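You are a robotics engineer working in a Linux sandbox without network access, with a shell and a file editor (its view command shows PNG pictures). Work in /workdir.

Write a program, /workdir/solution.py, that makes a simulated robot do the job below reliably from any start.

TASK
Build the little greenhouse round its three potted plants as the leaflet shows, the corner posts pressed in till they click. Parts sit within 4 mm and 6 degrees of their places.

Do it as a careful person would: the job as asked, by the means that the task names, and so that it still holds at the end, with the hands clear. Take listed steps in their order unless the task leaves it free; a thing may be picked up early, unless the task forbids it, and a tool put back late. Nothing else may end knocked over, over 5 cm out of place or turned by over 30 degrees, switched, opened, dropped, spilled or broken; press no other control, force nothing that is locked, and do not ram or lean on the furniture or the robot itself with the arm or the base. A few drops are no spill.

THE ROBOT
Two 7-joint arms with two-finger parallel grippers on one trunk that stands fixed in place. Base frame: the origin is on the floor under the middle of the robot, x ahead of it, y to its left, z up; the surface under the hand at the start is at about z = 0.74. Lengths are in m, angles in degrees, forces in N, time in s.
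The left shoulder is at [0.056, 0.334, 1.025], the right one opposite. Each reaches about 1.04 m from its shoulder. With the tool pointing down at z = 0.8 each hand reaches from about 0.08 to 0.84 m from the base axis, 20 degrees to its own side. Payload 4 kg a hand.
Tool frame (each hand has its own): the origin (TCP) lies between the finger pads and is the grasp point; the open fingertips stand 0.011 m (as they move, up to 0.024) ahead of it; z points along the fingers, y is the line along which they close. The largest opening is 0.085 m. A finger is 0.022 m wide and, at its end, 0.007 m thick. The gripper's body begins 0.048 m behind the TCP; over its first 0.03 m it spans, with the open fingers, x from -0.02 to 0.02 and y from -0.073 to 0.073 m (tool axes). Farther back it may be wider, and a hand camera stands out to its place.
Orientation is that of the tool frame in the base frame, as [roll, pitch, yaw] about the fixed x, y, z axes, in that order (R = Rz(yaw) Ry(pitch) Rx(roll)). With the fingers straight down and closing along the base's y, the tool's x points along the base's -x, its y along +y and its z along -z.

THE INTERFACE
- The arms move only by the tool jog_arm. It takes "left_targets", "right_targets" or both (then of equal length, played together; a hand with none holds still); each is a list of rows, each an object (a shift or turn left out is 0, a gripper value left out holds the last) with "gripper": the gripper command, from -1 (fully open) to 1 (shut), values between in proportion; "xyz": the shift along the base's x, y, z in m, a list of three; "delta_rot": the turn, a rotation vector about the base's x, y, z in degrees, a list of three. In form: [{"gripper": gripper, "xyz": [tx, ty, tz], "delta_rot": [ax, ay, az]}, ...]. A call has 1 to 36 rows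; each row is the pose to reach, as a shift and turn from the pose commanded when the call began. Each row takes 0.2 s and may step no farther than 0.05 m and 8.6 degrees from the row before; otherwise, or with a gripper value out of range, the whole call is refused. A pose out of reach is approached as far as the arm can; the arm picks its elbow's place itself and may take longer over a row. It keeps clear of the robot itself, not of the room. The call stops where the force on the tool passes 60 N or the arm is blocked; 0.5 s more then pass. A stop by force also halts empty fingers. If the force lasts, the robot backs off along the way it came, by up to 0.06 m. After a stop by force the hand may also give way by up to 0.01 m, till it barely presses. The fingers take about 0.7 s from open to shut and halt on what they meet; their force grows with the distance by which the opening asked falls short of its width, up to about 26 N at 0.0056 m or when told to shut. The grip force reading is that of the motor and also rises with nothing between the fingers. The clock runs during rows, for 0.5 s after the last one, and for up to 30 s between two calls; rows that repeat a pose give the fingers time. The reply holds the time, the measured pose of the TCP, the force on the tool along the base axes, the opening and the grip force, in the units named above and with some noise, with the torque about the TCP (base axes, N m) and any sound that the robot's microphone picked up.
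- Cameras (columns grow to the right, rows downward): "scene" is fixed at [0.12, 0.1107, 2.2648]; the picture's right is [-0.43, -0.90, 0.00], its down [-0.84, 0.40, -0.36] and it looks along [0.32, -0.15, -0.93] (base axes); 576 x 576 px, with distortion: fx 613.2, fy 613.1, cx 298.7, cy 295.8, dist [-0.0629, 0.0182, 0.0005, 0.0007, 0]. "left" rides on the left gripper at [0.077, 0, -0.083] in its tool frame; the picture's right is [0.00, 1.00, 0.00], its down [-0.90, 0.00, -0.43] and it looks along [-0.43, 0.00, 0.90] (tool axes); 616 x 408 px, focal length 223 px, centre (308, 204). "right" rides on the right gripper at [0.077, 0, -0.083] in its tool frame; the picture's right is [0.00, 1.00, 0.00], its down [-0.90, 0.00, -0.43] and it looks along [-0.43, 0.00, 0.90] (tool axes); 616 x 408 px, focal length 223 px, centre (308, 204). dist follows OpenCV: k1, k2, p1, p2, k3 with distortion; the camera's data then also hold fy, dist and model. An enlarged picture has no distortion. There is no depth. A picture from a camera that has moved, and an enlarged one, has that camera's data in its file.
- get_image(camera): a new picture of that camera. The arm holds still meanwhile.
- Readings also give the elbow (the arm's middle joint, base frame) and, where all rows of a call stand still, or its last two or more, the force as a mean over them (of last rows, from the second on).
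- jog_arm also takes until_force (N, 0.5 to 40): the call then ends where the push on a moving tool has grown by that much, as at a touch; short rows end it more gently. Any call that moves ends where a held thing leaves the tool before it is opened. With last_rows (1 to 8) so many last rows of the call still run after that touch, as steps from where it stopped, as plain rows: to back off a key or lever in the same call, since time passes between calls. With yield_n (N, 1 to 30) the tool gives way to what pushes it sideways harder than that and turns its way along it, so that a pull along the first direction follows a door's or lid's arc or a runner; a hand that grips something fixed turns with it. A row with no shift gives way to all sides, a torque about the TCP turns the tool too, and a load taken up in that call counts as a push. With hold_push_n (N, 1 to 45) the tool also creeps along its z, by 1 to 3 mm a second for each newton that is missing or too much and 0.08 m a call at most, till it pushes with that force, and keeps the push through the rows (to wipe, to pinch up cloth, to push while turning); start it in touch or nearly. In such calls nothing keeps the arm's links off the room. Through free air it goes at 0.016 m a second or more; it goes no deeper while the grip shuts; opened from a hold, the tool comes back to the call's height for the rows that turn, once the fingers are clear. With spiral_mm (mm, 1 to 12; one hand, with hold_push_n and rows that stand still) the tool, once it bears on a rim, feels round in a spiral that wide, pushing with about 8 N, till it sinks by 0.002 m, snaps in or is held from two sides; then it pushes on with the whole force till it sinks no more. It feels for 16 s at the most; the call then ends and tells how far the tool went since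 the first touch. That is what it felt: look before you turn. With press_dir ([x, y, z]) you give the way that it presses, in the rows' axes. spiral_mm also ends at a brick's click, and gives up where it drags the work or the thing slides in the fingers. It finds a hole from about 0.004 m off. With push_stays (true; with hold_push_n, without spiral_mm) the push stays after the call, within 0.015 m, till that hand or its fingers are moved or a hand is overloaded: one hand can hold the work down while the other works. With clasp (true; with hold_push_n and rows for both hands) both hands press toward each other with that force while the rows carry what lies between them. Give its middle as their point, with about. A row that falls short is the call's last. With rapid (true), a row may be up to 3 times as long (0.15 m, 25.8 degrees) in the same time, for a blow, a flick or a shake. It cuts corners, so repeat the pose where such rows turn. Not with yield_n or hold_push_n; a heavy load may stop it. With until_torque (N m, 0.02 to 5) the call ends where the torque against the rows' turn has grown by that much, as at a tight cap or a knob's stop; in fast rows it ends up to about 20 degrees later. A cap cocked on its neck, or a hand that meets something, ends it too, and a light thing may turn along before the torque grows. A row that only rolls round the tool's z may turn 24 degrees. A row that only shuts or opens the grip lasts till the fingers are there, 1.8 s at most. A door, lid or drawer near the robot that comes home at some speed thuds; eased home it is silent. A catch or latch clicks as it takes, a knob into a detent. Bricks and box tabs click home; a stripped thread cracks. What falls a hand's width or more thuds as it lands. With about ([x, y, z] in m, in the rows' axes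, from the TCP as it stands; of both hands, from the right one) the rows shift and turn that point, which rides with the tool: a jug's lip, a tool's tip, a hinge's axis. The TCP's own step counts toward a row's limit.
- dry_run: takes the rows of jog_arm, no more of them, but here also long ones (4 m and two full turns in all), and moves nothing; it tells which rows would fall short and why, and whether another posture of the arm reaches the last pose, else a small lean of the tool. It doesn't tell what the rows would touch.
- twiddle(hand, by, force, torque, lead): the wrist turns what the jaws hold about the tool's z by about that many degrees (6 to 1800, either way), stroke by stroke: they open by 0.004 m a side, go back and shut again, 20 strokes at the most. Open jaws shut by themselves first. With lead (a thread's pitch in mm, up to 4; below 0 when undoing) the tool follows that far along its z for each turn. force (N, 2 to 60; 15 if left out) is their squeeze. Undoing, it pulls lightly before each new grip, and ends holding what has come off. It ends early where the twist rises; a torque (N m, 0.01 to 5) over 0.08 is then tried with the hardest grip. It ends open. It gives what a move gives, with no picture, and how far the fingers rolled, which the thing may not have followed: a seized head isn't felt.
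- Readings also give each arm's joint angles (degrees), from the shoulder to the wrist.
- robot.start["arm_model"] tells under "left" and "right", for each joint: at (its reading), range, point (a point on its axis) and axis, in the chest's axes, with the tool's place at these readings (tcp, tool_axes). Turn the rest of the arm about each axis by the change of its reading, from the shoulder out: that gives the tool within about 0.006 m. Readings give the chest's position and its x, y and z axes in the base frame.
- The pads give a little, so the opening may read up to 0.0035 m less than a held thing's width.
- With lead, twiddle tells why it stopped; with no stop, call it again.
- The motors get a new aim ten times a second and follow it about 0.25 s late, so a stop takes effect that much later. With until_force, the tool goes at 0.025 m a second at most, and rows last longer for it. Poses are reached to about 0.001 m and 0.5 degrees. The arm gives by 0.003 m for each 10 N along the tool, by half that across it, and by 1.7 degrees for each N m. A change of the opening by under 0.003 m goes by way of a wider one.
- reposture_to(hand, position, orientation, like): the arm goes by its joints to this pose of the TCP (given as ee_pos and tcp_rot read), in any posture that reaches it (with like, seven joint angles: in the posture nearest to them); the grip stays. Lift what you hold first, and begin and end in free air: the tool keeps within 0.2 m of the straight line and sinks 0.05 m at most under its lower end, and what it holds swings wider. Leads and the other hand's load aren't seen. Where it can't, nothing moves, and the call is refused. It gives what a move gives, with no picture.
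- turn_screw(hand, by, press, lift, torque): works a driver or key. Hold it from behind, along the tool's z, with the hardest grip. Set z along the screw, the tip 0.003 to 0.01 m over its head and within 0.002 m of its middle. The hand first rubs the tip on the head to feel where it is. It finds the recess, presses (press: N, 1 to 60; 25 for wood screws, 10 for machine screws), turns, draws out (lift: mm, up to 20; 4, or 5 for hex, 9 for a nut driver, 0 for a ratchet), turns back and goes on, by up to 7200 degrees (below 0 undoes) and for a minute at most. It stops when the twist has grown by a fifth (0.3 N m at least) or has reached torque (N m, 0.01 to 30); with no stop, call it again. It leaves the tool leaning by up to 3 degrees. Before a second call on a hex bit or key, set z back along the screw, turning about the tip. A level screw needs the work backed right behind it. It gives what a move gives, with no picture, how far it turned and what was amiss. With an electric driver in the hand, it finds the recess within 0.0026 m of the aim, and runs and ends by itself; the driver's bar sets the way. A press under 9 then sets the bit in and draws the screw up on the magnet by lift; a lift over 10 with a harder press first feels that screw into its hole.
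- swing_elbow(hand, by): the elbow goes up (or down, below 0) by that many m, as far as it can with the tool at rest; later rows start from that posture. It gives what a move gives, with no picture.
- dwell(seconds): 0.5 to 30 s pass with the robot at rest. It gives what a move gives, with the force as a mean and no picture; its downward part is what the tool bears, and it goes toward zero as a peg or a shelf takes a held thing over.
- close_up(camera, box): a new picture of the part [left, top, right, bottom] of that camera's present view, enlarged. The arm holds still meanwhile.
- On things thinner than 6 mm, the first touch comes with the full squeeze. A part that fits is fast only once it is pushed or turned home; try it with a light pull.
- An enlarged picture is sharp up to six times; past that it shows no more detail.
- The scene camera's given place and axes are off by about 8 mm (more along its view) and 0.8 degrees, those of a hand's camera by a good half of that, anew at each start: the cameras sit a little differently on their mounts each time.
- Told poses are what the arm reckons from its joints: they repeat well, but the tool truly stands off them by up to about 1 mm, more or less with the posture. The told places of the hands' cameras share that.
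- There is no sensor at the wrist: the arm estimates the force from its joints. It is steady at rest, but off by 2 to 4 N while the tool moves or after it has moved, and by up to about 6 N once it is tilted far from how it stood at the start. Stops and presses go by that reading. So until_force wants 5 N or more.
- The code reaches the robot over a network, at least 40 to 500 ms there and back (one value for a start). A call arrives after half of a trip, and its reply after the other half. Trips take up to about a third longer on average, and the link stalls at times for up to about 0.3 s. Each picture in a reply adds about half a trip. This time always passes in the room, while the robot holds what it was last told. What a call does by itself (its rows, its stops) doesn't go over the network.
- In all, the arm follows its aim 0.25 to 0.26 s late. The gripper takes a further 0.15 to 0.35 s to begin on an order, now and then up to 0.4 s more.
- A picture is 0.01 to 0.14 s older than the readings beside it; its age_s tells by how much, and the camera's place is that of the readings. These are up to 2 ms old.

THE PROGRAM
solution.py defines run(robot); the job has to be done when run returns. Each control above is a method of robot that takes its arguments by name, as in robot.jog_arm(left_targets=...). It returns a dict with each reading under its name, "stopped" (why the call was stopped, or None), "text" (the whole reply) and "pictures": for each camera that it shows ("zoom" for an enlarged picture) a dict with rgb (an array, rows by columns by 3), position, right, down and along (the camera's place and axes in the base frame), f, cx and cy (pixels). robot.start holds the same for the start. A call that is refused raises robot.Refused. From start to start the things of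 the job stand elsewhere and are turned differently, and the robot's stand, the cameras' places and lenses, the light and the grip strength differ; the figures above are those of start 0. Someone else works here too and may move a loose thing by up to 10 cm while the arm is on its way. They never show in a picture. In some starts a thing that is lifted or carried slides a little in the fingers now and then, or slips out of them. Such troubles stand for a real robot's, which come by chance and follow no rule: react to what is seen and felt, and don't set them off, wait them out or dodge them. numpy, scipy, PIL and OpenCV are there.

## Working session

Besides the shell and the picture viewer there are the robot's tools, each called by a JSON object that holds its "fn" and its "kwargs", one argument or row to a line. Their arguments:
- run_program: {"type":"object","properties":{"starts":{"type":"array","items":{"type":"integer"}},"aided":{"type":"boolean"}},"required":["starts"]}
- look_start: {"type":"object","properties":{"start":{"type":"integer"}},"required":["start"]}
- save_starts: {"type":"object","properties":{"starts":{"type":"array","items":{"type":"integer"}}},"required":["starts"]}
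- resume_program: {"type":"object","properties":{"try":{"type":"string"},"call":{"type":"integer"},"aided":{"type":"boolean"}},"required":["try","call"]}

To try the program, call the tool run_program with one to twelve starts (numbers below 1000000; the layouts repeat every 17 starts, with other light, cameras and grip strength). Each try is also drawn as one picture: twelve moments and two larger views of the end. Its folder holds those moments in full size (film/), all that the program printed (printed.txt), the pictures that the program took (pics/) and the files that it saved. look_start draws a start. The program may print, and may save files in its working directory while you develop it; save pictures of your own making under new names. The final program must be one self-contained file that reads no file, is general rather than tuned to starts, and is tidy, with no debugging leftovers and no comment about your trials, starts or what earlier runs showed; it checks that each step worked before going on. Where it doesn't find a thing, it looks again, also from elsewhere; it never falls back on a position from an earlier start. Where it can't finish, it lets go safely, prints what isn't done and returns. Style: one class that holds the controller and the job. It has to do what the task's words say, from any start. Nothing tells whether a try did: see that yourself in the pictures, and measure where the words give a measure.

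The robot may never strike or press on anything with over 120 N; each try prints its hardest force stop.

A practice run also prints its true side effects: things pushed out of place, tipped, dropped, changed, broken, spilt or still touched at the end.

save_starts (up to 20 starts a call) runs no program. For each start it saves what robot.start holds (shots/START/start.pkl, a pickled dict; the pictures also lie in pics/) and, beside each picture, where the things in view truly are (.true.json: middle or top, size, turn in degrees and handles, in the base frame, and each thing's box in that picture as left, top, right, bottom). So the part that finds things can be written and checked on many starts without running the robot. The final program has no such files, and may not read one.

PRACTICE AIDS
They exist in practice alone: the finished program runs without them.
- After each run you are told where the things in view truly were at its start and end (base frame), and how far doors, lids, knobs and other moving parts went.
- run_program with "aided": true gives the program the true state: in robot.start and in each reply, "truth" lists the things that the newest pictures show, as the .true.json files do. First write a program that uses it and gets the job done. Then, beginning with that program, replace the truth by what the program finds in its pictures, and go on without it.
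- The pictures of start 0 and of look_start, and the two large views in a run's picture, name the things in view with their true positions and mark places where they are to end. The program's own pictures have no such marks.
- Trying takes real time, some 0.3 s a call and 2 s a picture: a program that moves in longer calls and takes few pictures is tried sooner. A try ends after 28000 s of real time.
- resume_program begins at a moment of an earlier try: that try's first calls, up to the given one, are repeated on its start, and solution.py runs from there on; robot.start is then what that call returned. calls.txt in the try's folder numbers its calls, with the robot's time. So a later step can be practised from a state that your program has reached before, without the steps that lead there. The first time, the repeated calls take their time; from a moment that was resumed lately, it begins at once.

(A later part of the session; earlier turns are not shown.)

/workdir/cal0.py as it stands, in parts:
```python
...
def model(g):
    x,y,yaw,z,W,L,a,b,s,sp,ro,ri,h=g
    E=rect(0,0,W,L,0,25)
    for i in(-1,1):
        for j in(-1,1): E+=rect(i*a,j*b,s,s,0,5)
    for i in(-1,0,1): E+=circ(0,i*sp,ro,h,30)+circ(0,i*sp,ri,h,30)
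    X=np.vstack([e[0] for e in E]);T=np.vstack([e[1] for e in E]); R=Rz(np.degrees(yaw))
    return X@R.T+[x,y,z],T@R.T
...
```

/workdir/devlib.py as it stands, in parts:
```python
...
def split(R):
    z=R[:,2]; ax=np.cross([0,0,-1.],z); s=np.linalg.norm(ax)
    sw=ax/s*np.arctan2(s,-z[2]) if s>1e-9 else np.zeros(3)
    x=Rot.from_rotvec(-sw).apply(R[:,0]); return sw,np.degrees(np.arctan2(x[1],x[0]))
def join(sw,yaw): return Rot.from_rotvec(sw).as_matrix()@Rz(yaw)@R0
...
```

```bash
mkdir -p /workdir/src && cd /workdir
cat > src/a_geometry.py <<'EOF'
"""Builds the little greenhouse: pots, posts, wall panes, roof frame, roof panes, ridge cap.

Every part has a small 3-D model. The hand cameras are calibrated on the slate base; parts are
found by colour and then measured by fitting the model's edges to enlarged pictures.
"""
from itertools import product
from types import SimpleNamespace as Record

import cv2
import numpy as np
from scipy.ndimage import maximum_filter1d
from scipy.optimize import least_squares
from scipy.spatial import ConvexHull
from scipy.spatial.transform import Rotation

MM = 0.001
DEG = np.pi / 180
UP = np.array([0.0, 0.0, 1.0])


# ---------------------------------------------------------------- rigid poses (4 x 4)

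def pose(position=(0, 0, 0), rotation=None):
    matrix = np.eye(4)
    matrix[:3, 3] = position
    if rotation is not None:
        matrix[:3, :3] = rotation
    return matrix


def shift(x=0.0, y=0.0, z=0.0):
    return pose((x, y, z))


def spin(vector):
    """Rotation matrix of a rotation vector in radians."""
    return cv2.Rodrigues(np.array(vector, float))[0]


def rotvec(rotation):
    return Rotation.from_matrix(rotation).as_rotvec()


def turn(axis, degrees):
    return pose(rotation=spin(np.eye(3)["xyz".index(axis)] * degrees * DEG))


def inverse(matrix):
    return pose(-matrix[:3, :3].T @ matrix[:3, 3], matrix[:3, :3].T)


def carry(matrix, points):
    return np.asarray(points) @ matrix[:3, :3].T + matrix[:3, 3]


def nudge(matrix, step):
    """The pose after a small shift and turn along its own axes."""
    return matrix @ pose(step[:3], spin(step[3:]))


def offset(first, second):
    """The step with which nudge leads from the first pose to the second."""
    between = inverse(first) @ second
    return np.r_[between[:3, 3], rotvec(between[:3, :3])]


def unit(vectors):
    return vectors / np.maximum(np.linalg.norm(vectors, axis=-1, keepdims=True), 1e-12)


def heading(matrix):
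    return np.degrees(np.arctan2(matrix[1, 0], matrix[0, 0]))


def tilt(matrix):
    return np.degrees(np.arccos(np.clip(matrix[2, 2], -1, 1)))


def spread(along, across, height, roll, pitch, yaw):
    """Standard deviations of a pose along its own axes, given in mm and degrees."""
    return np.r_[np.array([along, across, height]) * MM, np.array([roll, pitch, yaw]) * DEG]


# ---------------------------------------------------------------- shapes made of convex solids (mm)

def block(xs, ys, zs):
    return list(product(xs, ys, zs))


def circle(radius, z, x=0.0, y=0.0, count=24):
    angles = np.arange(count) * 2 * np.pi / count
    return [(x + radius * np.cos(a), y + radius * np.sin(a), z) for a in angles]


def lathe(profile, x=0.0, y=0.0, count=24):
    return [point for radius, z in profile for point in circle(radius, z, x, y, count)]


def square(half, z, x=0.0, y=0.0):
    return [(x + half * i, y + half * j, z) for i, j in ((-1, -1), (1, -1), (1, 1), (-1, 1))]


def mirrored(points, flips=((1, 1), (-1, 1), (1, -1), (-1, -1))):
    return [np.array(points, float) * (i, j, 1) for i, j in flips]


def bulk(solids):
    """The bounding planes of convex solids, stacked, with the index of each solid's first."""
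    planes = [np.unique(ConvexHull(np.array(s) * MM).equations.round(7), axis=0) for s in solids]
    return Record(planes=np.vstack(planes), first=np.cumsum([0] + [len(p) for p in planes[:-1]]))


def distance(body, points):
    """How far points lie outside the solids (below 0: inside)."""
    heights = points @ body.planes[:, :3].T + body.planes[:, 3]
    return np.maximum.reduceat(heights, body.first, axis=1).min(axis=1)


def hides(body, points, eye):
    """Which points the solids hide from the eye."""
    start = points @ body.planes[:, :3].T + body.planes[:, 3]
    rate = body.planes[:, :3] @ eye + body.planes[:, 3] - start
    rate[np.abs(rate) < 1e-12] = 1e-12
    crossing = -start / rate
    enter = np.maximum.reduceat(np.where(rate < 0, crossing, 0), body.first, axis=1)
    leave = np.minimum.reduceat(np.where(rate > 0, crossing, 1), body.first, axis=1)
    return (np.maximum(enter, 0) < np.minimum(leave, 1)).any(axis=1)


def make_shape(colour, solids, holes=(), cover=()):
    """A part's model: its solids, and points along their edges with the two faces that meet there.

    holes are outlines (anticlockwise, facing up); cover is solids that only hide things.
    """
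    edges = []
    for corners in solids:
        hull = ConvexHull(np.array(corners) * MM)
        for i, neighbours in enumerate(hull.neighbors):
            for j in neighbours[neighbours > i]:
                normals = hull.equations[[i, j], :3]
                if normals[0] @ normals[1] < 0.9999:
                    ends = hull.points[np.intersect1d(hull.simplices[i], hull.simplices[j])]
                    edges.append((*ends, *normals, False))
    for outline in holes:
        outline = np.array(outline) * MM
        for a, b in zip(outline, np.roll(outline, -1, axis=0)):
            edges.append((a, b, UP, unit(np.cross(UP, b - a)), True))
    rows = []
    for a, b, one, other, is_hole in edges:
        count = max(1, int(1.2 * np.sqrt(np.linalg.norm(b - a) / MM)))
        rows += [np.r_[a + (b - a) * (k + 0.5) / count, unit(b - a), one, other, is_hole] for k in range(count)]
    rows = np.array(rows)
    body = bulk(solids)
    # Where solids join flush, or one lies inside another, there is no edge to see.
    side = np.cross(rows[:, 3:6], rows[:, 6:9])
    angles = (np.arange(24) + 0.37) * np.pi / 12
    filled = sum(distance(body, rows[:, :3] + 0.2 * MM * (np.cos(a) * rows[:, 6:9] + np.sin(a) * side)) < 0
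                 for a in angles)
    rounded = np.sum(rows[:, 6:9] * rows[:, 9:12], axis=1) > 0.85
    keep = (rows[:, 12] > 0) | np.where(rounded, filled <= 12, (filled != 12) & (filled < 22))
    rows, rounded = rows[keep], rounded[keep]
    return Record(colour=colour, points=rows[:, :3], tangents=rows[:, 3:6], one=rows[:, 6:9],
                  other=rows[:, 9:12], hole=rows[:, 12] > 0, rounded=rounded,
                  body=bulk(list(solids) + list(cover)), corners=np.vstack(list(solids) + list(cover)) * MM)


def pane_border(half_length, low, high, faces, border=7.0):
    """The four bars of a pane, as (x, across the pane, through it) triples."""
    inner = half_length - border
    return [block((-half_length, -inner), (low, high), faces), block((inner, half_length), (low, high), faces),
            block((-inner, inner), (low, low + border), faces), block((-inner, inner), (high - border, high), faces)]


EOF
cat > src/b_shapes.py <<'EOF'
def make_shapes(g=None):
    """The models. x runs along a part, z is up; the origin is in the middle of the face it rests on."""
    G = dict(post_h=94, peg=8, slot=2.1, lead=6, mouth=3.9, top=8.2, core=4,
             pane_l=94.5, pane_s=49.5, pane_h=93, pane_b=7, pane_t=1.5,
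             rp_l=101.5, rp_w=27, rp_b=7, rp_t=3, knob=7, knob_h=18, knob_c=1.2, knob_y=0,
             cap_l=100, cap_w=12, cap_t=3, cr_l=85, cr_w=4, cr_h=17, cp_r=3, cp_h=12, cp_x=60,
             f_l=109, f_w=64, rail=18, rail_h=8, lip=3.5, lip_h=17.5, g_t=4, g_lo=15, g_hi=42, le_lo=9, le_hi=36, le_x=91, be_l=105, be_w=7, be_h=44, be_lo=30, ho_r=3.5, ho_x=60,
             p_r0=17.5, p_r1=21.3, p_z1=34, p_r=23, p_h=45, p_in=20.3)
    G.update(g or {})
    G = Record(**G)
    shapes = {"G": G}
    rings = [circle(radius, 10, x)[::way] for x in (-60, 0, 60) for radius, way in ((20.1, 1), (23.9, -1))]
    sockets = [square(6.3, 0, x, y) for x in (-100, 100) for y in (-55, 55)]
    shapes["base"] = make_shape("any", [block((-120, 120), (-75, 75), (-22, 0))], rings + sockets)
    rib = block((G.slot, 9), (G.slot, 9), (0, G.post_h - G.lead)) + block((G.mouth, G.top), (G.mouth, G.top), (G.post_h,))
    shapes["post"] = make_shape("white", mirrored(rib) + [
        block((-G.core, G.core), (-G.core, G.core), (0, G.post_h)), square(6, 0) + square(6, -11.5) + square(4, -14),
        lathe([(3.1, G.post_h), (3.1, G.post_h + G.peg - 4), (1.5, G.post_h + G.peg)], count=12)])
    for name, half in (("long pane", G.pane_l), ("short pane", G.pane_s)):
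        bars = [np.array(bar)[:, [0, 2, 1]] for bar in pane_border(half, 0, G.pane_h, (-G.pane_t, G.pane_t), G.pane_b)]
        shapes[name] = make_shape("green", bars)
    shapes["roof pane"] = make_shape("green", pane_border(G.rp_l, -G.rp_w, G.rp_w, (0, G.rp_t), G.rp_b),
                                     cover=[lathe([(G.knob, 3), (G.knob, G.knob_h)], y=G.knob_y, count=12)])
    shapes["knob"] = make_shape("any", [lathe([(G.knob, 3), (G.knob, G.knob_h - G.knob_c), (G.knob - G.knob_c, G.knob_h)], y=G.knob_y)])
    shapes["cap"] = make_shape("green", [
        block((-G.cap_l, G.cap_l), (-G.cap_w, G.cap_w), (0, G.cap_t)), block((-G.cr_l, G.cr_l), (-G.cr_w, G.cr_w), (G.cap_t, G.cr_h))] + [
        lathe([(G.cp_r, 0), (G.cp_r, 3.5 - G.cp_h), (1.3, -G.cp_h)], x, count=12) for x in (-G.cp_x, G.cp_x)])
    ends, sides = ((1, 1), (-1, 1)), ((1, 1), (1, -1))
    inner = G.f_w - G.lip
    gable = [(x, y, z) for x in (G.f_l - G.g_t, G.f_l) for y, z in ((-inner, 0), (inner, 0), (-inner, G.g_lo), (inner, G.g_lo), (0, G.g_hi))]
    ledge = [(x, y, z) for x in (G.le_x, G.f_l - G.g_t) for y, z in ((-inner, 0), (inner, 0), (-inner, G.le_lo), (inner, G.le_lo), (0, G.le_hi))]
    shapes["frame"] = make_shape(
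        "white", mirrored(gable, ends) + mirrored(ledge, ends)
        + mirrored(block((-G.f_l, G.f_l), (G.f_w - G.rail, G.f_w), (0, G.rail_h)), sides)
        + mirrored(block((-G.f_l, G.f_l), (inner, G.f_w), (G.rail_h, G.lip_h)), sides)
        + [block((-G.be_l, G.be_l), (-G.be_w, G.be_w), (G.be_lo, G.be_h))],
        [circle(G.ho_r, G.be_h, x, count=12) for x in (-G.ho_x, G.ho_x)])
    shapes["pot"] = make_shape("clay", [lathe([(G.p_r0, 0), (G.p_r1, G.p_z1)], count=36), lathe([(G.p_r, G.p_z1), (G.p_r, G.p_h)], count=36)],
                               [circle(G.p_in, G.p_h, count=36)], cover=[lathe([(17, G.p_h + 4), (19, G.p_h + 12), (8, 67)], count=12)])
    return shapes


def finger_reach(gap):
    """How far the fingertips stand ahead of the TCP at this opening."""
    return 0.024 - 0.013 * (max(gap - 0.01, 0) / 0.075) ** 2.2


def gripper_solids(gap):
    """The gripper in its tool frame, a little generously."""
    half, tip = gap / 2 / MM, finger_reach(gap) / MM
    pad = block((-11.2, 11.2), (half, half + 7.5), (tip - 38, tip))
    back = block((-9, 9), (half + 7, half + 14), (tip - 48, tip - 7))
    link = block((-14, 14), (half + 5, half + 22), (tip - 42,)) + block((-19, 19), (5, 60 + half * 0.3), (-62, -80))
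    sides = ((1, 1), (1, -1))
    return mirrored(pad, sides) + mirrored(back, sides) + mirrored(link, sides) + [block((-21, 21), (-45, 45), (-80, -50))]


EOF
cat > src/c_vision.py <<'EOF'
# ---------------------------------------------------------------- pictures

def ramp(values, low, high):
    return np.clip((values - low) / (high - low), 0, 1)


def colour_share(rgb, colour):
    """How surely (0 to 1) white-balanced pixels have a colour."""
    total = rgb.sum(axis=-1) + 12
    red, green, blue = (rgb[..., k] / total for k in range(3))
    if colour == "green":
        return ramp(green - red, 0.015, 0.06) * ramp(green - blue, 0.0, 0.03)
    if colour == "white":
        return ramp(red - blue, 0.16, 0.10) * ramp(green - red, 0.04, 0.015) * ramp(total, 150, 240)
    if colour == "slate":
        return ramp(red - blue, 0.10, 0.05) * ramp(green - red, 0.05, 0.025) * ramp(total, 100, 160)
    if colour == "clay":
        return ramp(red - 2 * green + blue, 0.07, 0.14) * ramp(red - green, 0.10, 0.16)
    return np.ones_like(total)


def project(view, points):
    local = carry(inverse(view.camera), points)
    return local[..., :2] / np.maximum(local[..., 2:], 0.01) * view.focal + view.centre


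def in_picture(view, pixels, margin=3):
    height, width = view.image.shape[:2]
    return ((pixels > margin) & (pixels < (width - 1 - margin, height - 1 - margin))).all(axis=-1)


def sample(image, pixels):
    pixels = pixels.astype(np.float32)
    return cv2.remap(image, pixels[..., 0], pixels[..., 1], cv2.INTER_LINEAR, borderMode=cv2.BORDER_REPLICATE)


def hidden(view, points, blockers):
    """Which points the camera's own gripper or one of the blockers (body, pose) hides."""
    result = np.zeros(len(points), bool)
    for body, place in [view.gripper] + list(blockers):
        back = inverse(place)
        result |= hides(body, carry(back, points), carry(back, view.camera[:3, 3]))
    return result


def edges_in_view(shape, place, view, blockers):
    """The model's visible edge points: pixel, normal (into the part), and how a nudge moves them."""
    eye = carry(inverse(place), view.camera[:3, 3])
    sight = unit(eye - shape.points)
    one, other = np.sum(shape.one * sight, axis=1), np.sum(shape.other * sight, axis=1)
    outline = (one * other < 0) & ~shape.hole
    wanted = np.where(shape.hole, one > 0.2, outline | ((one > 0) & (other > 0) & ~shape.rounded))
    wanted &= np.abs(np.sum(shape.tangents * sight, axis=1)) < 0.99
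    wanted &= in_picture(view, project(view, carry(place, shape.points)))
    index = np.flatnonzero(wanted)
    outward = unit(shape.one[index] + shape.other[index])
    lifted = shape.points[index] + 0.15 * MM * outward + 0.3 * MM * sight[index]
    seen = ~hides(shape.body, lifted, eye) & ~hidden(view, carry(place, lifted), blockers)
    index, outward = index[seen], outward[seen]
    points = shape.points[index]
    pixels = project(view, carry(place, points))
    along = unit(project(view, carry(place, points + 1e-5 * shape.tangents[index])) - pixels)
    normals = np.c_[-along[:, 1], along[:, 0]]
    slope = np.stack([np.sum((project(view, carry(place, points + 1e-5 * axis)) - pixels) * normals, axis=1)
                      for axis in np.eye(3)], axis=1) / 1e-5
    outward = np.where(shape.hole[index, None], shape.other[index], outward)
    sign = np.where(np.sum(slope * outward, axis=1) > 0, -1, 1)[:, None]
    normals, slope = normals * sign, slope * sign
    beyond = points + 0.6 * MM * outward
    free = (outline[index] & ~hides(shape.body, beyond, beyond - 0.3 * sight[index])) | shape.hole[index]
    return Record(points=points, pixels=pixels, normals=normals, outline=free,
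                  jacobian=np.c_[slope, np.cross(points, slope)])


def edge_profiles(view, edges, colour, reach):
    """Edge strength across each edge point, at half-pixel steps from -reach to reach pixels."""
    steps = np.arange(-2 * reach - 4, 2 * reach + 5) / 2
    line = edges.pixels[:, None] + edges.normals[:, None] * steps[None, :, None]
    along = edges.normals[:, None, ::-1] * (1, -1)
    rgb = sum(sample(view.image, line + k * along) for k in (-1.2, 0, 1.2)) / 3
    level = rgb[:, 4:-4].mean(axis=2) + 40
    contrast = np.linalg.norm(rgb[:, 5:-3] - rgb[:, 3:-5], axis=2) / level
    share = colour_share(rgb, colour)
    inside, outside = share[:, 8:], share[:, :-8]
    if colour == "any":
        return contrast, np.ones_like(contrast)
    fitting = np.where(edges.outline[:, None], inside * (1 - 0.5 * outside), 0.6 * np.minimum(inside, outside))
    return contrast, fitting


def search_pose(shape, place, views, sigma, blockers):
    """The nudge, within about 2.5 sigma, that puts the most model edges on picture edges."""
    tables = []
    for view in views:
        edges = edges_in_view(shape, place, view, blockers)
        if len(edges.points):
            reach = int(np.clip(2.5 * np.percentile(np.linalg.norm(edges.jacobian * sigma, axis=1), 90), 4, 70))
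            contrast, fitting = edge_profiles(view, edges, shape.colour, reach)
            peak = contrast / np.maximum(maximum_filter1d(contrast, 7, axis=1), 1e-6)
            strength = np.pad(contrast / (contrast + 0.05) * peak ** 2 * fitting, ((0, 0), (1, 1)))
            stride = 1 + len(edges.points) // 300
            tables.append((edges.jacobian[::stride].astype(np.float32), strength[::stride], reach))
    if not tables:
        return place
    random = np.random.default_rng(0)
    best, scale = np.zeros((1, 6)), 1.2
    while True:
        trials = best[random.integers(len(best), size=1500)] + random.normal(size=(1500, 6)) * sigma * scale
        trials = np.vstack([best, trials]).astype(np.float32)
        score, widest = -0.5 * np.sum((trials / sigma) ** 2, axis=1), 0
        for jacobian, strength, reach in tables:
            width = reach * scale / 8
            widest = max(widest, width)
            blurred = maximum_filter1d(strength, 2 * int(2 * width) + 1, axis=1)
            blurred = cv2.GaussianBlur(blurred, (0, 0), sigmaX=max(width, 0.7), sigmaY=1e-3)
            column = np.clip((2 * (trials @ jacobian.T + reach) + 1.5).astype(np.int32), 0, strength.shape[1] - 1)
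            score += blurred.ravel()[column + np.arange(len(strength)) * strength.shape[1]].sum(axis=1)
        best = trials[np.argsort(-score)[:30]]
        if widest < 0.2:
            return nudge(place, best[0].astype(float))
        scale *= 0.55


def match_edges(shape, place, view, blockers, reach):
    """The visible edge points with the offset (pixels) and weight of the nearest fitting picture edge."""
    edges = edges_in_view(shape, place, view, blockers)
    if not len(edges.points):
        edges.offset = edges.weight = np.zeros(0)
        return edges
    contrast, fitting = edge_profiles(view, edges, shape.colour, reach)
    steps = np.arange(-2 * reach + 1, 2 * reach) / 2
    before, middle, after = contrast[:, :-2], contrast[:, 1:-1], contrast[:, 2:]
    strength = middle / (middle + 0.05) * fitting[:, 1:-1] * ((middle >= before) & (middle > after) & (middle > 0.02))
    pick = np.arange(len(middle)), np.argmax(strength * np.exp(-(steps / reach) ** 2), axis=1)
    bend = np.minimum(before[pick] - 2 * middle[pick] + after[pick], -1e-6)
    edges.offset = steps[pick[1]] + np.clip(0.25 * (before[pick] - after[pick]) / bend, -0.25, 0.25)
    edges.weight = strength[pick]
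    return edges


def fit_pose(shape, guess, views, sigma, blockers=(), search=True):
    """Fits a model to pictures. Gives its pose, the share of its outline found, and the uncertainty."""
    place = search_pose(shape, guess, views, sigma, blockers) if search else guess
    for reach in (4, 3, 2, 2):
        matches = [match_edges(shape, place, view, blockers, reach) for view in views]
        jacobian, found, weight, outline = (np.concatenate([getattr(m, key) for m in matches])
                                            for key in ("jacobian", "offset", "weight", "outline"))
        step, drift = np.zeros(6), offset(guess, place)
        for _ in range(4):
            trust = weight / (1 + ((found - jacobian @ step) / (0.3 * reach)) ** 2) ** 2
            information = jacobian.T @ (jacobian * trust[:, None]) + np.diag(sigma ** -2.0)
            step = np.linalg.solve(information, jacobian.T @ (trust * found) - drift / sigma ** 2)
        place = nudge(place, step)
    hit = (np.abs(found - jacobian @ step) < 1.2) & (weight > 0.1)
    return Record(pose=place, quality=(hit & outline).sum() / max(outline.sum(), 20), hits=hit.sum(),
                  doubt=np.sqrt(np.diag(np.linalg.inv(information))), matches=matches)


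EOF
cat > vt.py <<'EOF'
import glob,pickle,time
exec(''.join(open(f).read() for f in sorted(glob.glob('/workdir/src/[abc]_*.py'))))
np.set_printoptions(precision=3,suppress=True,linewidth=200)
cal=pickle.load(open('/workdir/cal4_tcp.pkl','rb')); a=np.radians(25.5)
M0=pose([0.077,0,-0.083],np.array([[0,1,0],[-np.cos(a),0,-np.sin(a)],[-np.sin(a),0,np.cos(a)]]).T)
def oldviews():
    pics={}
    for r in('004','005'): pics.update(pickle.load(open(f'/workdir/runs/{r}_start4/pics.pkl','rb')))
    V={};gain={}
    for h,n in(('left','Lbase0'),('right','Rbase0')):
        m=np.median(pics[n]['rgb'][60:130,150:450].reshape(-1,3),0); print(h,m); gain[h]=m.mean()/m*np.array([.97,1,1.04])
    for n,P in pics.items():
        tool=pose(*P['tool'])
        V[n]=Record(name=n,tool=tool,camera=tool@nudge(M0,cal[P['hand']]),focal=P['f'],centre=np.array([P['cx'],P['cy']]),image=cv2.GaussianBlur((P['rgb']*gain[P['hand']]).astype('f4'),(0,0),.7),gripper=(bulk(gripper_solids(P['gap'])),tool))
    return V
def draw(v,items,blockers=(),k=2):
    im=cv2.resize(np.clip(v.image,0,255).astype('u1')[:,:,::-1].copy(),None,fx=k,fy=k)
    for sh,T in items:
        m=match_edges(sh,T,v,blockers,2)
        for u,o,w,ol in zip(m.pixels,m.offset,m.weight,m.outline):
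            c=((0,255,0) if ol else (255,255,0)) if w>.1 and abs(o)<1.2 else ((0,0,255) if ol else (255,0,255))
            cv2.circle(im,tuple(((u+.5)*k-.5).round().astype(int).tolist()),1 if k<2 else 2,c,-1)
    return im
def tile(ims,cols,fn,scale=1):
    while len(ims)%cols: ims=ims+[ims[0]*0]
    im=np.vstack([np.hstack(ims[i:i+cols]) for i in range(0,len(ims),cols)]); cv2.imwrite(fn,cv2.resize(im,None,fx=scale,fy=scale,interpolation=cv2.INTER_AREA))
def show(T): return f"{(T[:3,3]*1000).round(1)} rpy {Rotation.from_matrix(T[:3,:3]).as_euler('xyz',degrees=True).round(2)}"
EOF
cat > geo1.py <<'EOF'
from vt import *
V=oldviews(); t=time.time(); S=make_shapes(); print(time.time()-t,{k:len(s.points) for k,s in S.items() if k!='G'})
P=lambda x,y,z,yaw: shift(x,y,z)@turn('z',yaw)
cases=[('frame',P(.672,-.366,.749,85),['frame0','frame1','frame2','frame3'],'f_l f_w rail rail_h lip lip_h g_t g_lo g_hi le_lo le_hi le_x be_l be_w be_h be_lo ho_r ho_x'),
('post',P(.733,.25,.765,-90),['post0','post1','rack1','rack2'],'post_h peg slot lead mouth top core'),
('long pane',P(.679,.28,.749,-90),['rack0','rack1','rack2'],'pane_l pane_h pane_b pane_t'),
('roof pane',P(.515,.28,.757,-90),['roof0','roof1','roof2'],'rp_l rp_w rp_b rp_t'),
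('knob',P(.515,.28,.757,-90),['roof0','roof1','roof2'],'knob knob_h knob_c'),
('cap',P(.452,.28,.763,-90),['roof0','roof1','roof2'],'cap_l cap_w cap_t cr_l cr_w cr_h'),
('pot',P(.474,-.094,.74,0),['pots0','pots1'],'p_r0 p_r1 p_z1 p_r p_h p_in')]
g={};ims=[]
for name,T,vs,keys in cases:
    vs=[V[n] for n in vs]; sig=spread(1.5,1.5,.5,.5,.5,1)
    t=time.time();f=fit_pose(S[name],T,vs,sig); print(name,show(f.pose),round(f.quality,2),f.hits,round(time.time()-t,2))
    def score(g,T):
        sh=make_shapes(g)[name]; tot=n=0
        for v in vs:
            m=match_edges(sh,T,v,(),3); tot+=(m.weight*np.exp(-.5*(m.offset/.8)**2)).sum(); n+=len(m.weight)
        return tot
    for rep in range(2):
        for k in keys.split():
            c=g.get(k,getattr(S['G'],k)); opts=[c+d for d in ((0,-2,-1,-.5,.5,1,2) if rep==0 else (0,-.5,-.25,.25,.5)) if c+d>0.5]
            g[k]=opts[int(np.argmax([score({**g,k:o},f.pose) for o in opts]))]
        f=fit_pose(make_shapes(g)[name],T,vs,sig)
    print('  ->',show(f.pose),round(f.quality,2),f.hits,{k:g[k] for k in keys.split()},flush=True)
    ims+=[draw(v,[(make_shapes(g)[name],f.pose)]) for v in vs[:2]]
tile(ims[:2]+ims[2:4]+ims[10:11]+ims[13:14],3,'v/a.png',.55)
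EOF
time python3 geo1.py
```

```text
left [131. 123. 118.]
right [125. 115. 107.]
0.12859511375427246 {'base': 500, 'post': 444, 'long pane': 240, 'short pane': 208, 'roof pane': 224, 'knob': 192, 'cap': 372, 'frame': 572, 'pot': 720}Traceback (most recent call last):
  File "/workdir/geo1.py", line 14, in <module>
    t=time.time();f=fit_pose(S[name],T,vs,sig); print(name,show(f.pose),round(f.quality,2),f.hits,round(time.time()-t,2))
                    ~~~~~~~~^^^^^^^^^^^^^^^^^^
  File "<string>", line 373, in fit_pose
  File "<string>", line 325, in search_pose
  File "<string>", line 300, in edges_in_view
  File "<string>", line 122, in hides
ValueError: matmul: Input operand 1 has a mismatch in its core dimension 0, with gufunc signature (n?,k),(k,m?)->(n?,m?) (size 354 is different from 3)

real	0m1.136s
user	0m0.826s
sys	0m0.319s
```

```bash
cd /workdir && sed -i 's/rate = body.planes\[:, :3\] @ eye + body.planes\[:, 3\] - start/rate = (eye - points) @ body.planes[:, :3].T/' src/a_geometry.py && time python3 geo1.py
```

```text
left [131. 123. 118.]
right [125. 115. 107.]
0.11513805389404297 {'base': 500, 'post': 444, 'long pane': 240, 'short pane': 208, 'roof pane': 224, 'knob': 192, 'cap': 372, 'frame': 572, 'pot': 720}
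frame [ 671.9 -366.2  750.2] rpy [ 0.1   0.01 85.52] 0.81 868 0.07
  -> [ 671.8 -366.2  750.1] rpy [ 0.02  0.02 85.51] 0.91 1092 {'f_l': 108.75, 'f_w': 64, 'rail': 18.25, 'rail_h': 8.25, 'lip': 4.0, 'lip_h': 18.0, 'g_t': 6, 'g_lo': 15.5, 'g_hi': 43.0, 'le_lo': 10.25, 'le_hi': 37.0, 'le_x': 90.75, 'be_l': 102.5, 'be_w': 7.25, 'be_h': 44.25, 'be_lo': 27.5, 'ho_r': 3.5, 'ho_x': 59.75}
post [734.2 249.9 765.6] rpy [ -0.03   0.12 -89.71] 0.7 339 0.06
  -> [734.3 249.8 765.6] rpy [ -0.01   0.17 -89.94] 0.71 479 {'post_h': 94.75, 'peg': 7, 'slot': 2.35, 'lead': 6.25, 'mouth': 3.4, 'top': 7.949999999999999, 'core': 1.75}
long pane [679.9 279.9 748.9] rpy [  0.73  -0.08 -89.82] 0.41 144 0.04
  -> [679.9 279.6 748.7] rpy [  0.71   0.17 -89.83] 0.47 165 {'pane_l': 94.75, 'pane_h': 91.5, 'pane_b': 6.5, 'pane_t': 1.5}
roof pane [515.7 280.4 756.9] rpy [  0.15  -0.07 -89.74] 0.8 292 0.03
  -> [515.8 280.4 756.9] rpy [  0.12   0.02 -89.82] 0.85 309 {'rp_l': 101.5, 'rp_w': 27, 'rp_b': 6.75, 'rp_t': 3}
knob [515.7 280.2 756.9] rpy [  0.23  -0.12 -90.04] 0.9 159 0.02
  -> [515.7 280.2 757.1] rpy [  0.24  -0.16 -90.04] 0.91 161 {'knob': 7, 'knob_h': 17.75, 'knob_c': 1.2}
cap [452.2 280.  762.9] rpy [ -0.04   0.26 -89.84] 0.65 175 0.03
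  -> [452.3 280.  763.1] rpy [ -0.02   0.09 -89.82] 0.81 231 {'cap_l': 100, 'cap_w': 12, 'cap_t': 2.25, 'cr_l': 84.5, 'cr_w': 3.75, 'cr_h': 15.25}
pot [474.4 -94.8 740.2] rpy [-0.46  0.15 -0.02] 0.48 134 0.03
  -> [474.6 -95.2 739.5] rpy [-0.08  0.32 -0.09] 0.79 254 {'p_r0': 16.75, 'p_r1': 23.3, 'p_z1': 36.5, 'p_r': 23, 'p_h': 42.75, 'p_in': 20.3}
real	1m14.399s
user	1m16.635s
sys	0m0.300s
```

View /workdir/v/a.png

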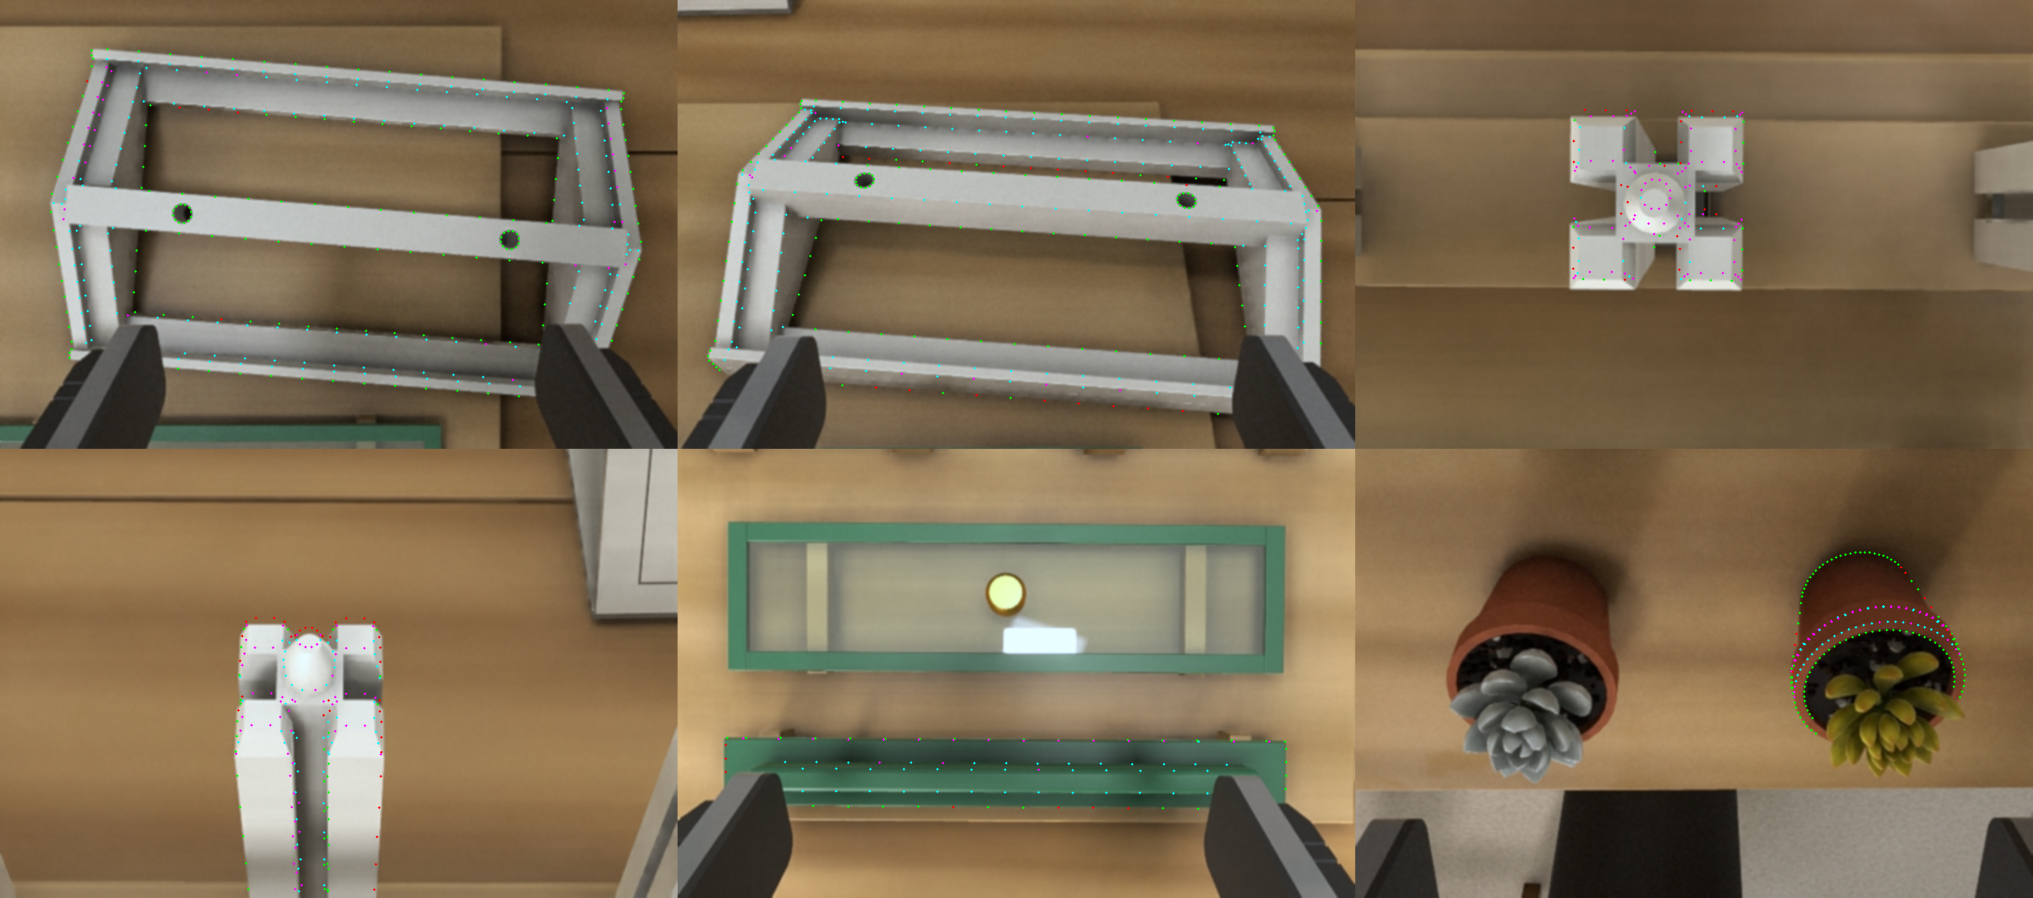

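```bash
cd /workdir && cat > geo2.py <<'EOF'
from vt import *
V=oldviews()
P=lambda x,y,z,yaw: shift(x,y,z)@turn('z',yaw)
g={'f_l': 109, 'rail': 18, 'rail_h': 8, 'lip': 4.0, 'lip_h': 18.0, 'g_t': 6, 'g_lo': 15.5, 'g_hi': 43.0, 'le_lo': 10.2, 'le_hi': 37.0, 'le_x': 91, 'be_l': 103, 'be_w': 7, 'be_h': 44.2, 'be_lo': 27.5,'p_h':43,'p_z1':33,'post_h':94,'lead':8,'p_r0':17.5}
held=V['post_held'].tool@inverse(V['post_grip'].tool)@P(.733,.19,.765,-90); over=V['post_over'].tool@inverse(V['post_grip'].tool)@P(.733,.19,.765,-90)
cases=[('post',[(P(.733,.25,.765,-90),'post1'),(P(.733,.25,.765,-90),'post0'),(P(.733,.25,.765,-90),'rack1'),(P(.733,.31,.765,-90),'rack1'),(P(.733,.25,.765,-90),'rack2'),(held,'post_held'),(over,'post_over')],'post_h peg slot lead mouth top',spread(1,1,1,.5,.5,.5)),
('long pane',[(P(.679,.28,.749,-90),'rack1'),(P(.679,.28,.749,-90),'rack2'),(P(.629,.28,.749,-90),'rack0')],'pane_l pane_h pane_b pane_t',spread(1,1,.5,1,.2,.3)),
('cap',[(P(.52,.08,.947,0),'cap_side'),(P(.52,.08,.947,0),'cap_peg'),(P(.452,.28,.763,-90),'roof2'),(P(.452,.28,.763,-90),'cap_grip'),(P(.52,.08,.947,0),'cap_held')],'cap_l cap_w cap_t cr_l cr_w cr_h cp_r cp_h',spread(2,1,3,1,1,1)),
('pot',[(P(.52,-.02,.959,0),'pot_side'),(P(.474,-.094,.74,0),'pots1'),(P(.474,0,.74,0),'pots1'),(P(.474,-.094,.949,0),'pot_held')],'p_r0 p_r1 p_z1 p_r p_h p_in',spread(1,1,1,1,1,.01))]
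ims=[]
for name,vs,keys,sig in cases:
    def fits(g): sh=make_shapes(g)[name]; return [fit_pose(sh,T,[V[n]],sig) for T,n in vs]
    fs=fits(g)
    def score(g):
        sh=make_shapes(g)[name]; tot=0
        for f,(T,n) in zip(fs,vs):
            m=fit_pose(sh,f.pose,[V[n]],sig,search=False).matches[0]; tot+=(m.weight*np.exp(-.5*(m.offset/.8)**2)).sum()
        return tot
    for rep in range(2):
        for k in keys.split():
            c=g.get(k,getattr(make_shapes()['G'],k)); opts=[c+d for d in ((0,-2,-1,-.5,.5,1,2) if rep==0 else (0,-.5,-.25,.25,.5)) if c+d>0.5]
            g[k]=opts[int(np.argmax([score({**g,k:o}) for o in opts]))]
        fs=fits(g)
    print(name,{k:g[k] for k in keys.split()},flush=True)
    for f,(T,n) in zip(fs,vs): print('  ',n,(offset(T,f.pose)*np.r_[[1e3]*3,[57.3]*3]).round(2),round(f.quality,2),f.hits,(f.doubt*np.r_[[1e3]*3,[57.3]*3]).round(2)); ims.append(draw(V[n],[(make_shapes(g)[name],f.pose)]))
tile([ims[i] for i in(0,5,7,10,14,15)],3,'v/a.png',.55)
EOF
time python3 geo2.py
```

```text
left [131. 123. 118.]
right [125. 115. 107.]
post {'post_h': 95.0, 'peg': 7.5, 'slot': 2.1, 'lead': 6.25, 'mouth': 2.9, 'top': 7.949999999999999}
   post1 [ 0.54  0.04  0.75  0.04  0.08 -0.03] 0.55 72 [0.29 0.64 0.59 0.36 0.18 0.3 ]
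   post0 [ 0.06 -0.01  1.27 -0.24  0.17  0.06] 0.61 88 [0.12 0.19 0.66 0.12 0.08 0.26]
   rack1 [ 0.33  0.46  0.72 -0.    0.11  0.01] 0.84 144 [0.21 0.44 0.8  0.27 0.15 0.44]
   rack1 [ 0.19  0.29  0.62 -0.06  0.05  0.03] 0.88 162 [0.3  0.4  0.75 0.25 0.18 0.42]
   rack2 [-0.07  1.18  0.76  0.06  0.06  0.01] 0.89 157 [0.59 0.25 0.67 0.16 0.3  0.41]
   post_held [0.36 1.09 0.4  0.84 0.41 0.08] 0.82 78 [0.08 0.09 0.31 0.07 0.05 0.3 ]
   post_over [0.4  1.06 0.39 0.84 0.37 0.17] 0.77 54 [0.07 0.08 0.37 0.06 0.05 0.31]
long pane {'pane_l': 94.5, 'pane_h': 92.75, 'pane_b': 6.5, 'pane_t': 1.5}
   rack1 [ 0.    0.01 -0.02  0.44 -0.02  0.16] 0.43 48 [0.44 0.76 0.44 0.5  0.2  0.1 ]
   rack2 [-0.01  0.31  0.    0.31 -0.02  0.22] 0.49 56 [0.53 0.68 0.49 0.43 0.18 0.09]
   rack0 [-0.11 -0.23  0.11  0.09  0.01  0.13] 0.36 45 [0.31 0.81 0.38 0.52 0.2  0.09]
cap {'cap_l': 100.25, 'cap_w': 11.75, 'cap_t': 3, 'cr_l': 84.25, 'cr_w': 4, 'cr_h': 16.5, 'cp_r': 3, 'cp_h': 12}
   cap_side [-1.02  0.94 -1.97 -0.42 -0.09 -0.01] 0.92 99 [0.25 0.29 0.08 0.5  0.09 0.61]
   cap_peg [-1.26 -0.1  -1.67 -0.11 -0.12 -0.09] 0.8 41 [0.2  0.8  0.15 0.36 0.14 0.67]
   roof2 [ 1.34  0.31 -1.79 -0.2   0.3   0.26] 1.0 77 [0.71 0.19 0.94 0.43 0.65 0.15]
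   cap_grip [-0.03 -0.16 -0.07  0.13 -0.33 -0.19] 1.0 62 [0.31 0.2  0.56 0.71 0.46 0.15]
   cap_held [-0.28  0.01 -2.32  0.18 -0.28 -0.07] 0.93 49 [0.33 0.2  0.63 0.74 0.53 0.17]
pot {'p_r0': 17.5, 'p_r1': 21.3, 'p_z1': 33.25, 'p_r': 23, 'p_h': 43, 'p_in': 20.3}
   pot_side [ 0.52 -0.91 -0.96  0.61  0.22  0.  ] 0.56 76 [0.11 0.66 0.1  0.33 0.19 0.01]
   pots1 [-0.05 -1.45 -0.1  -0.55  1.52  0.  ] 0.97 154 [0.32 0.15 0.53 0.19 0.23 0.01]
   pots1 [-0.83 -0.46 -0.16  0.42  1.51  0.  ] 0.96 155 [0.31 0.15 0.54 0.19 0.21 0.01]
   pot_held [-0.22 -1.11  0.78 -1.31  0.23  0.  ] 0.87 123 [0.16 0.24 0.48 0.21 0.23 0.01]
real	1m5.743s
user	1m5.099s
sys	0m0.448s
```

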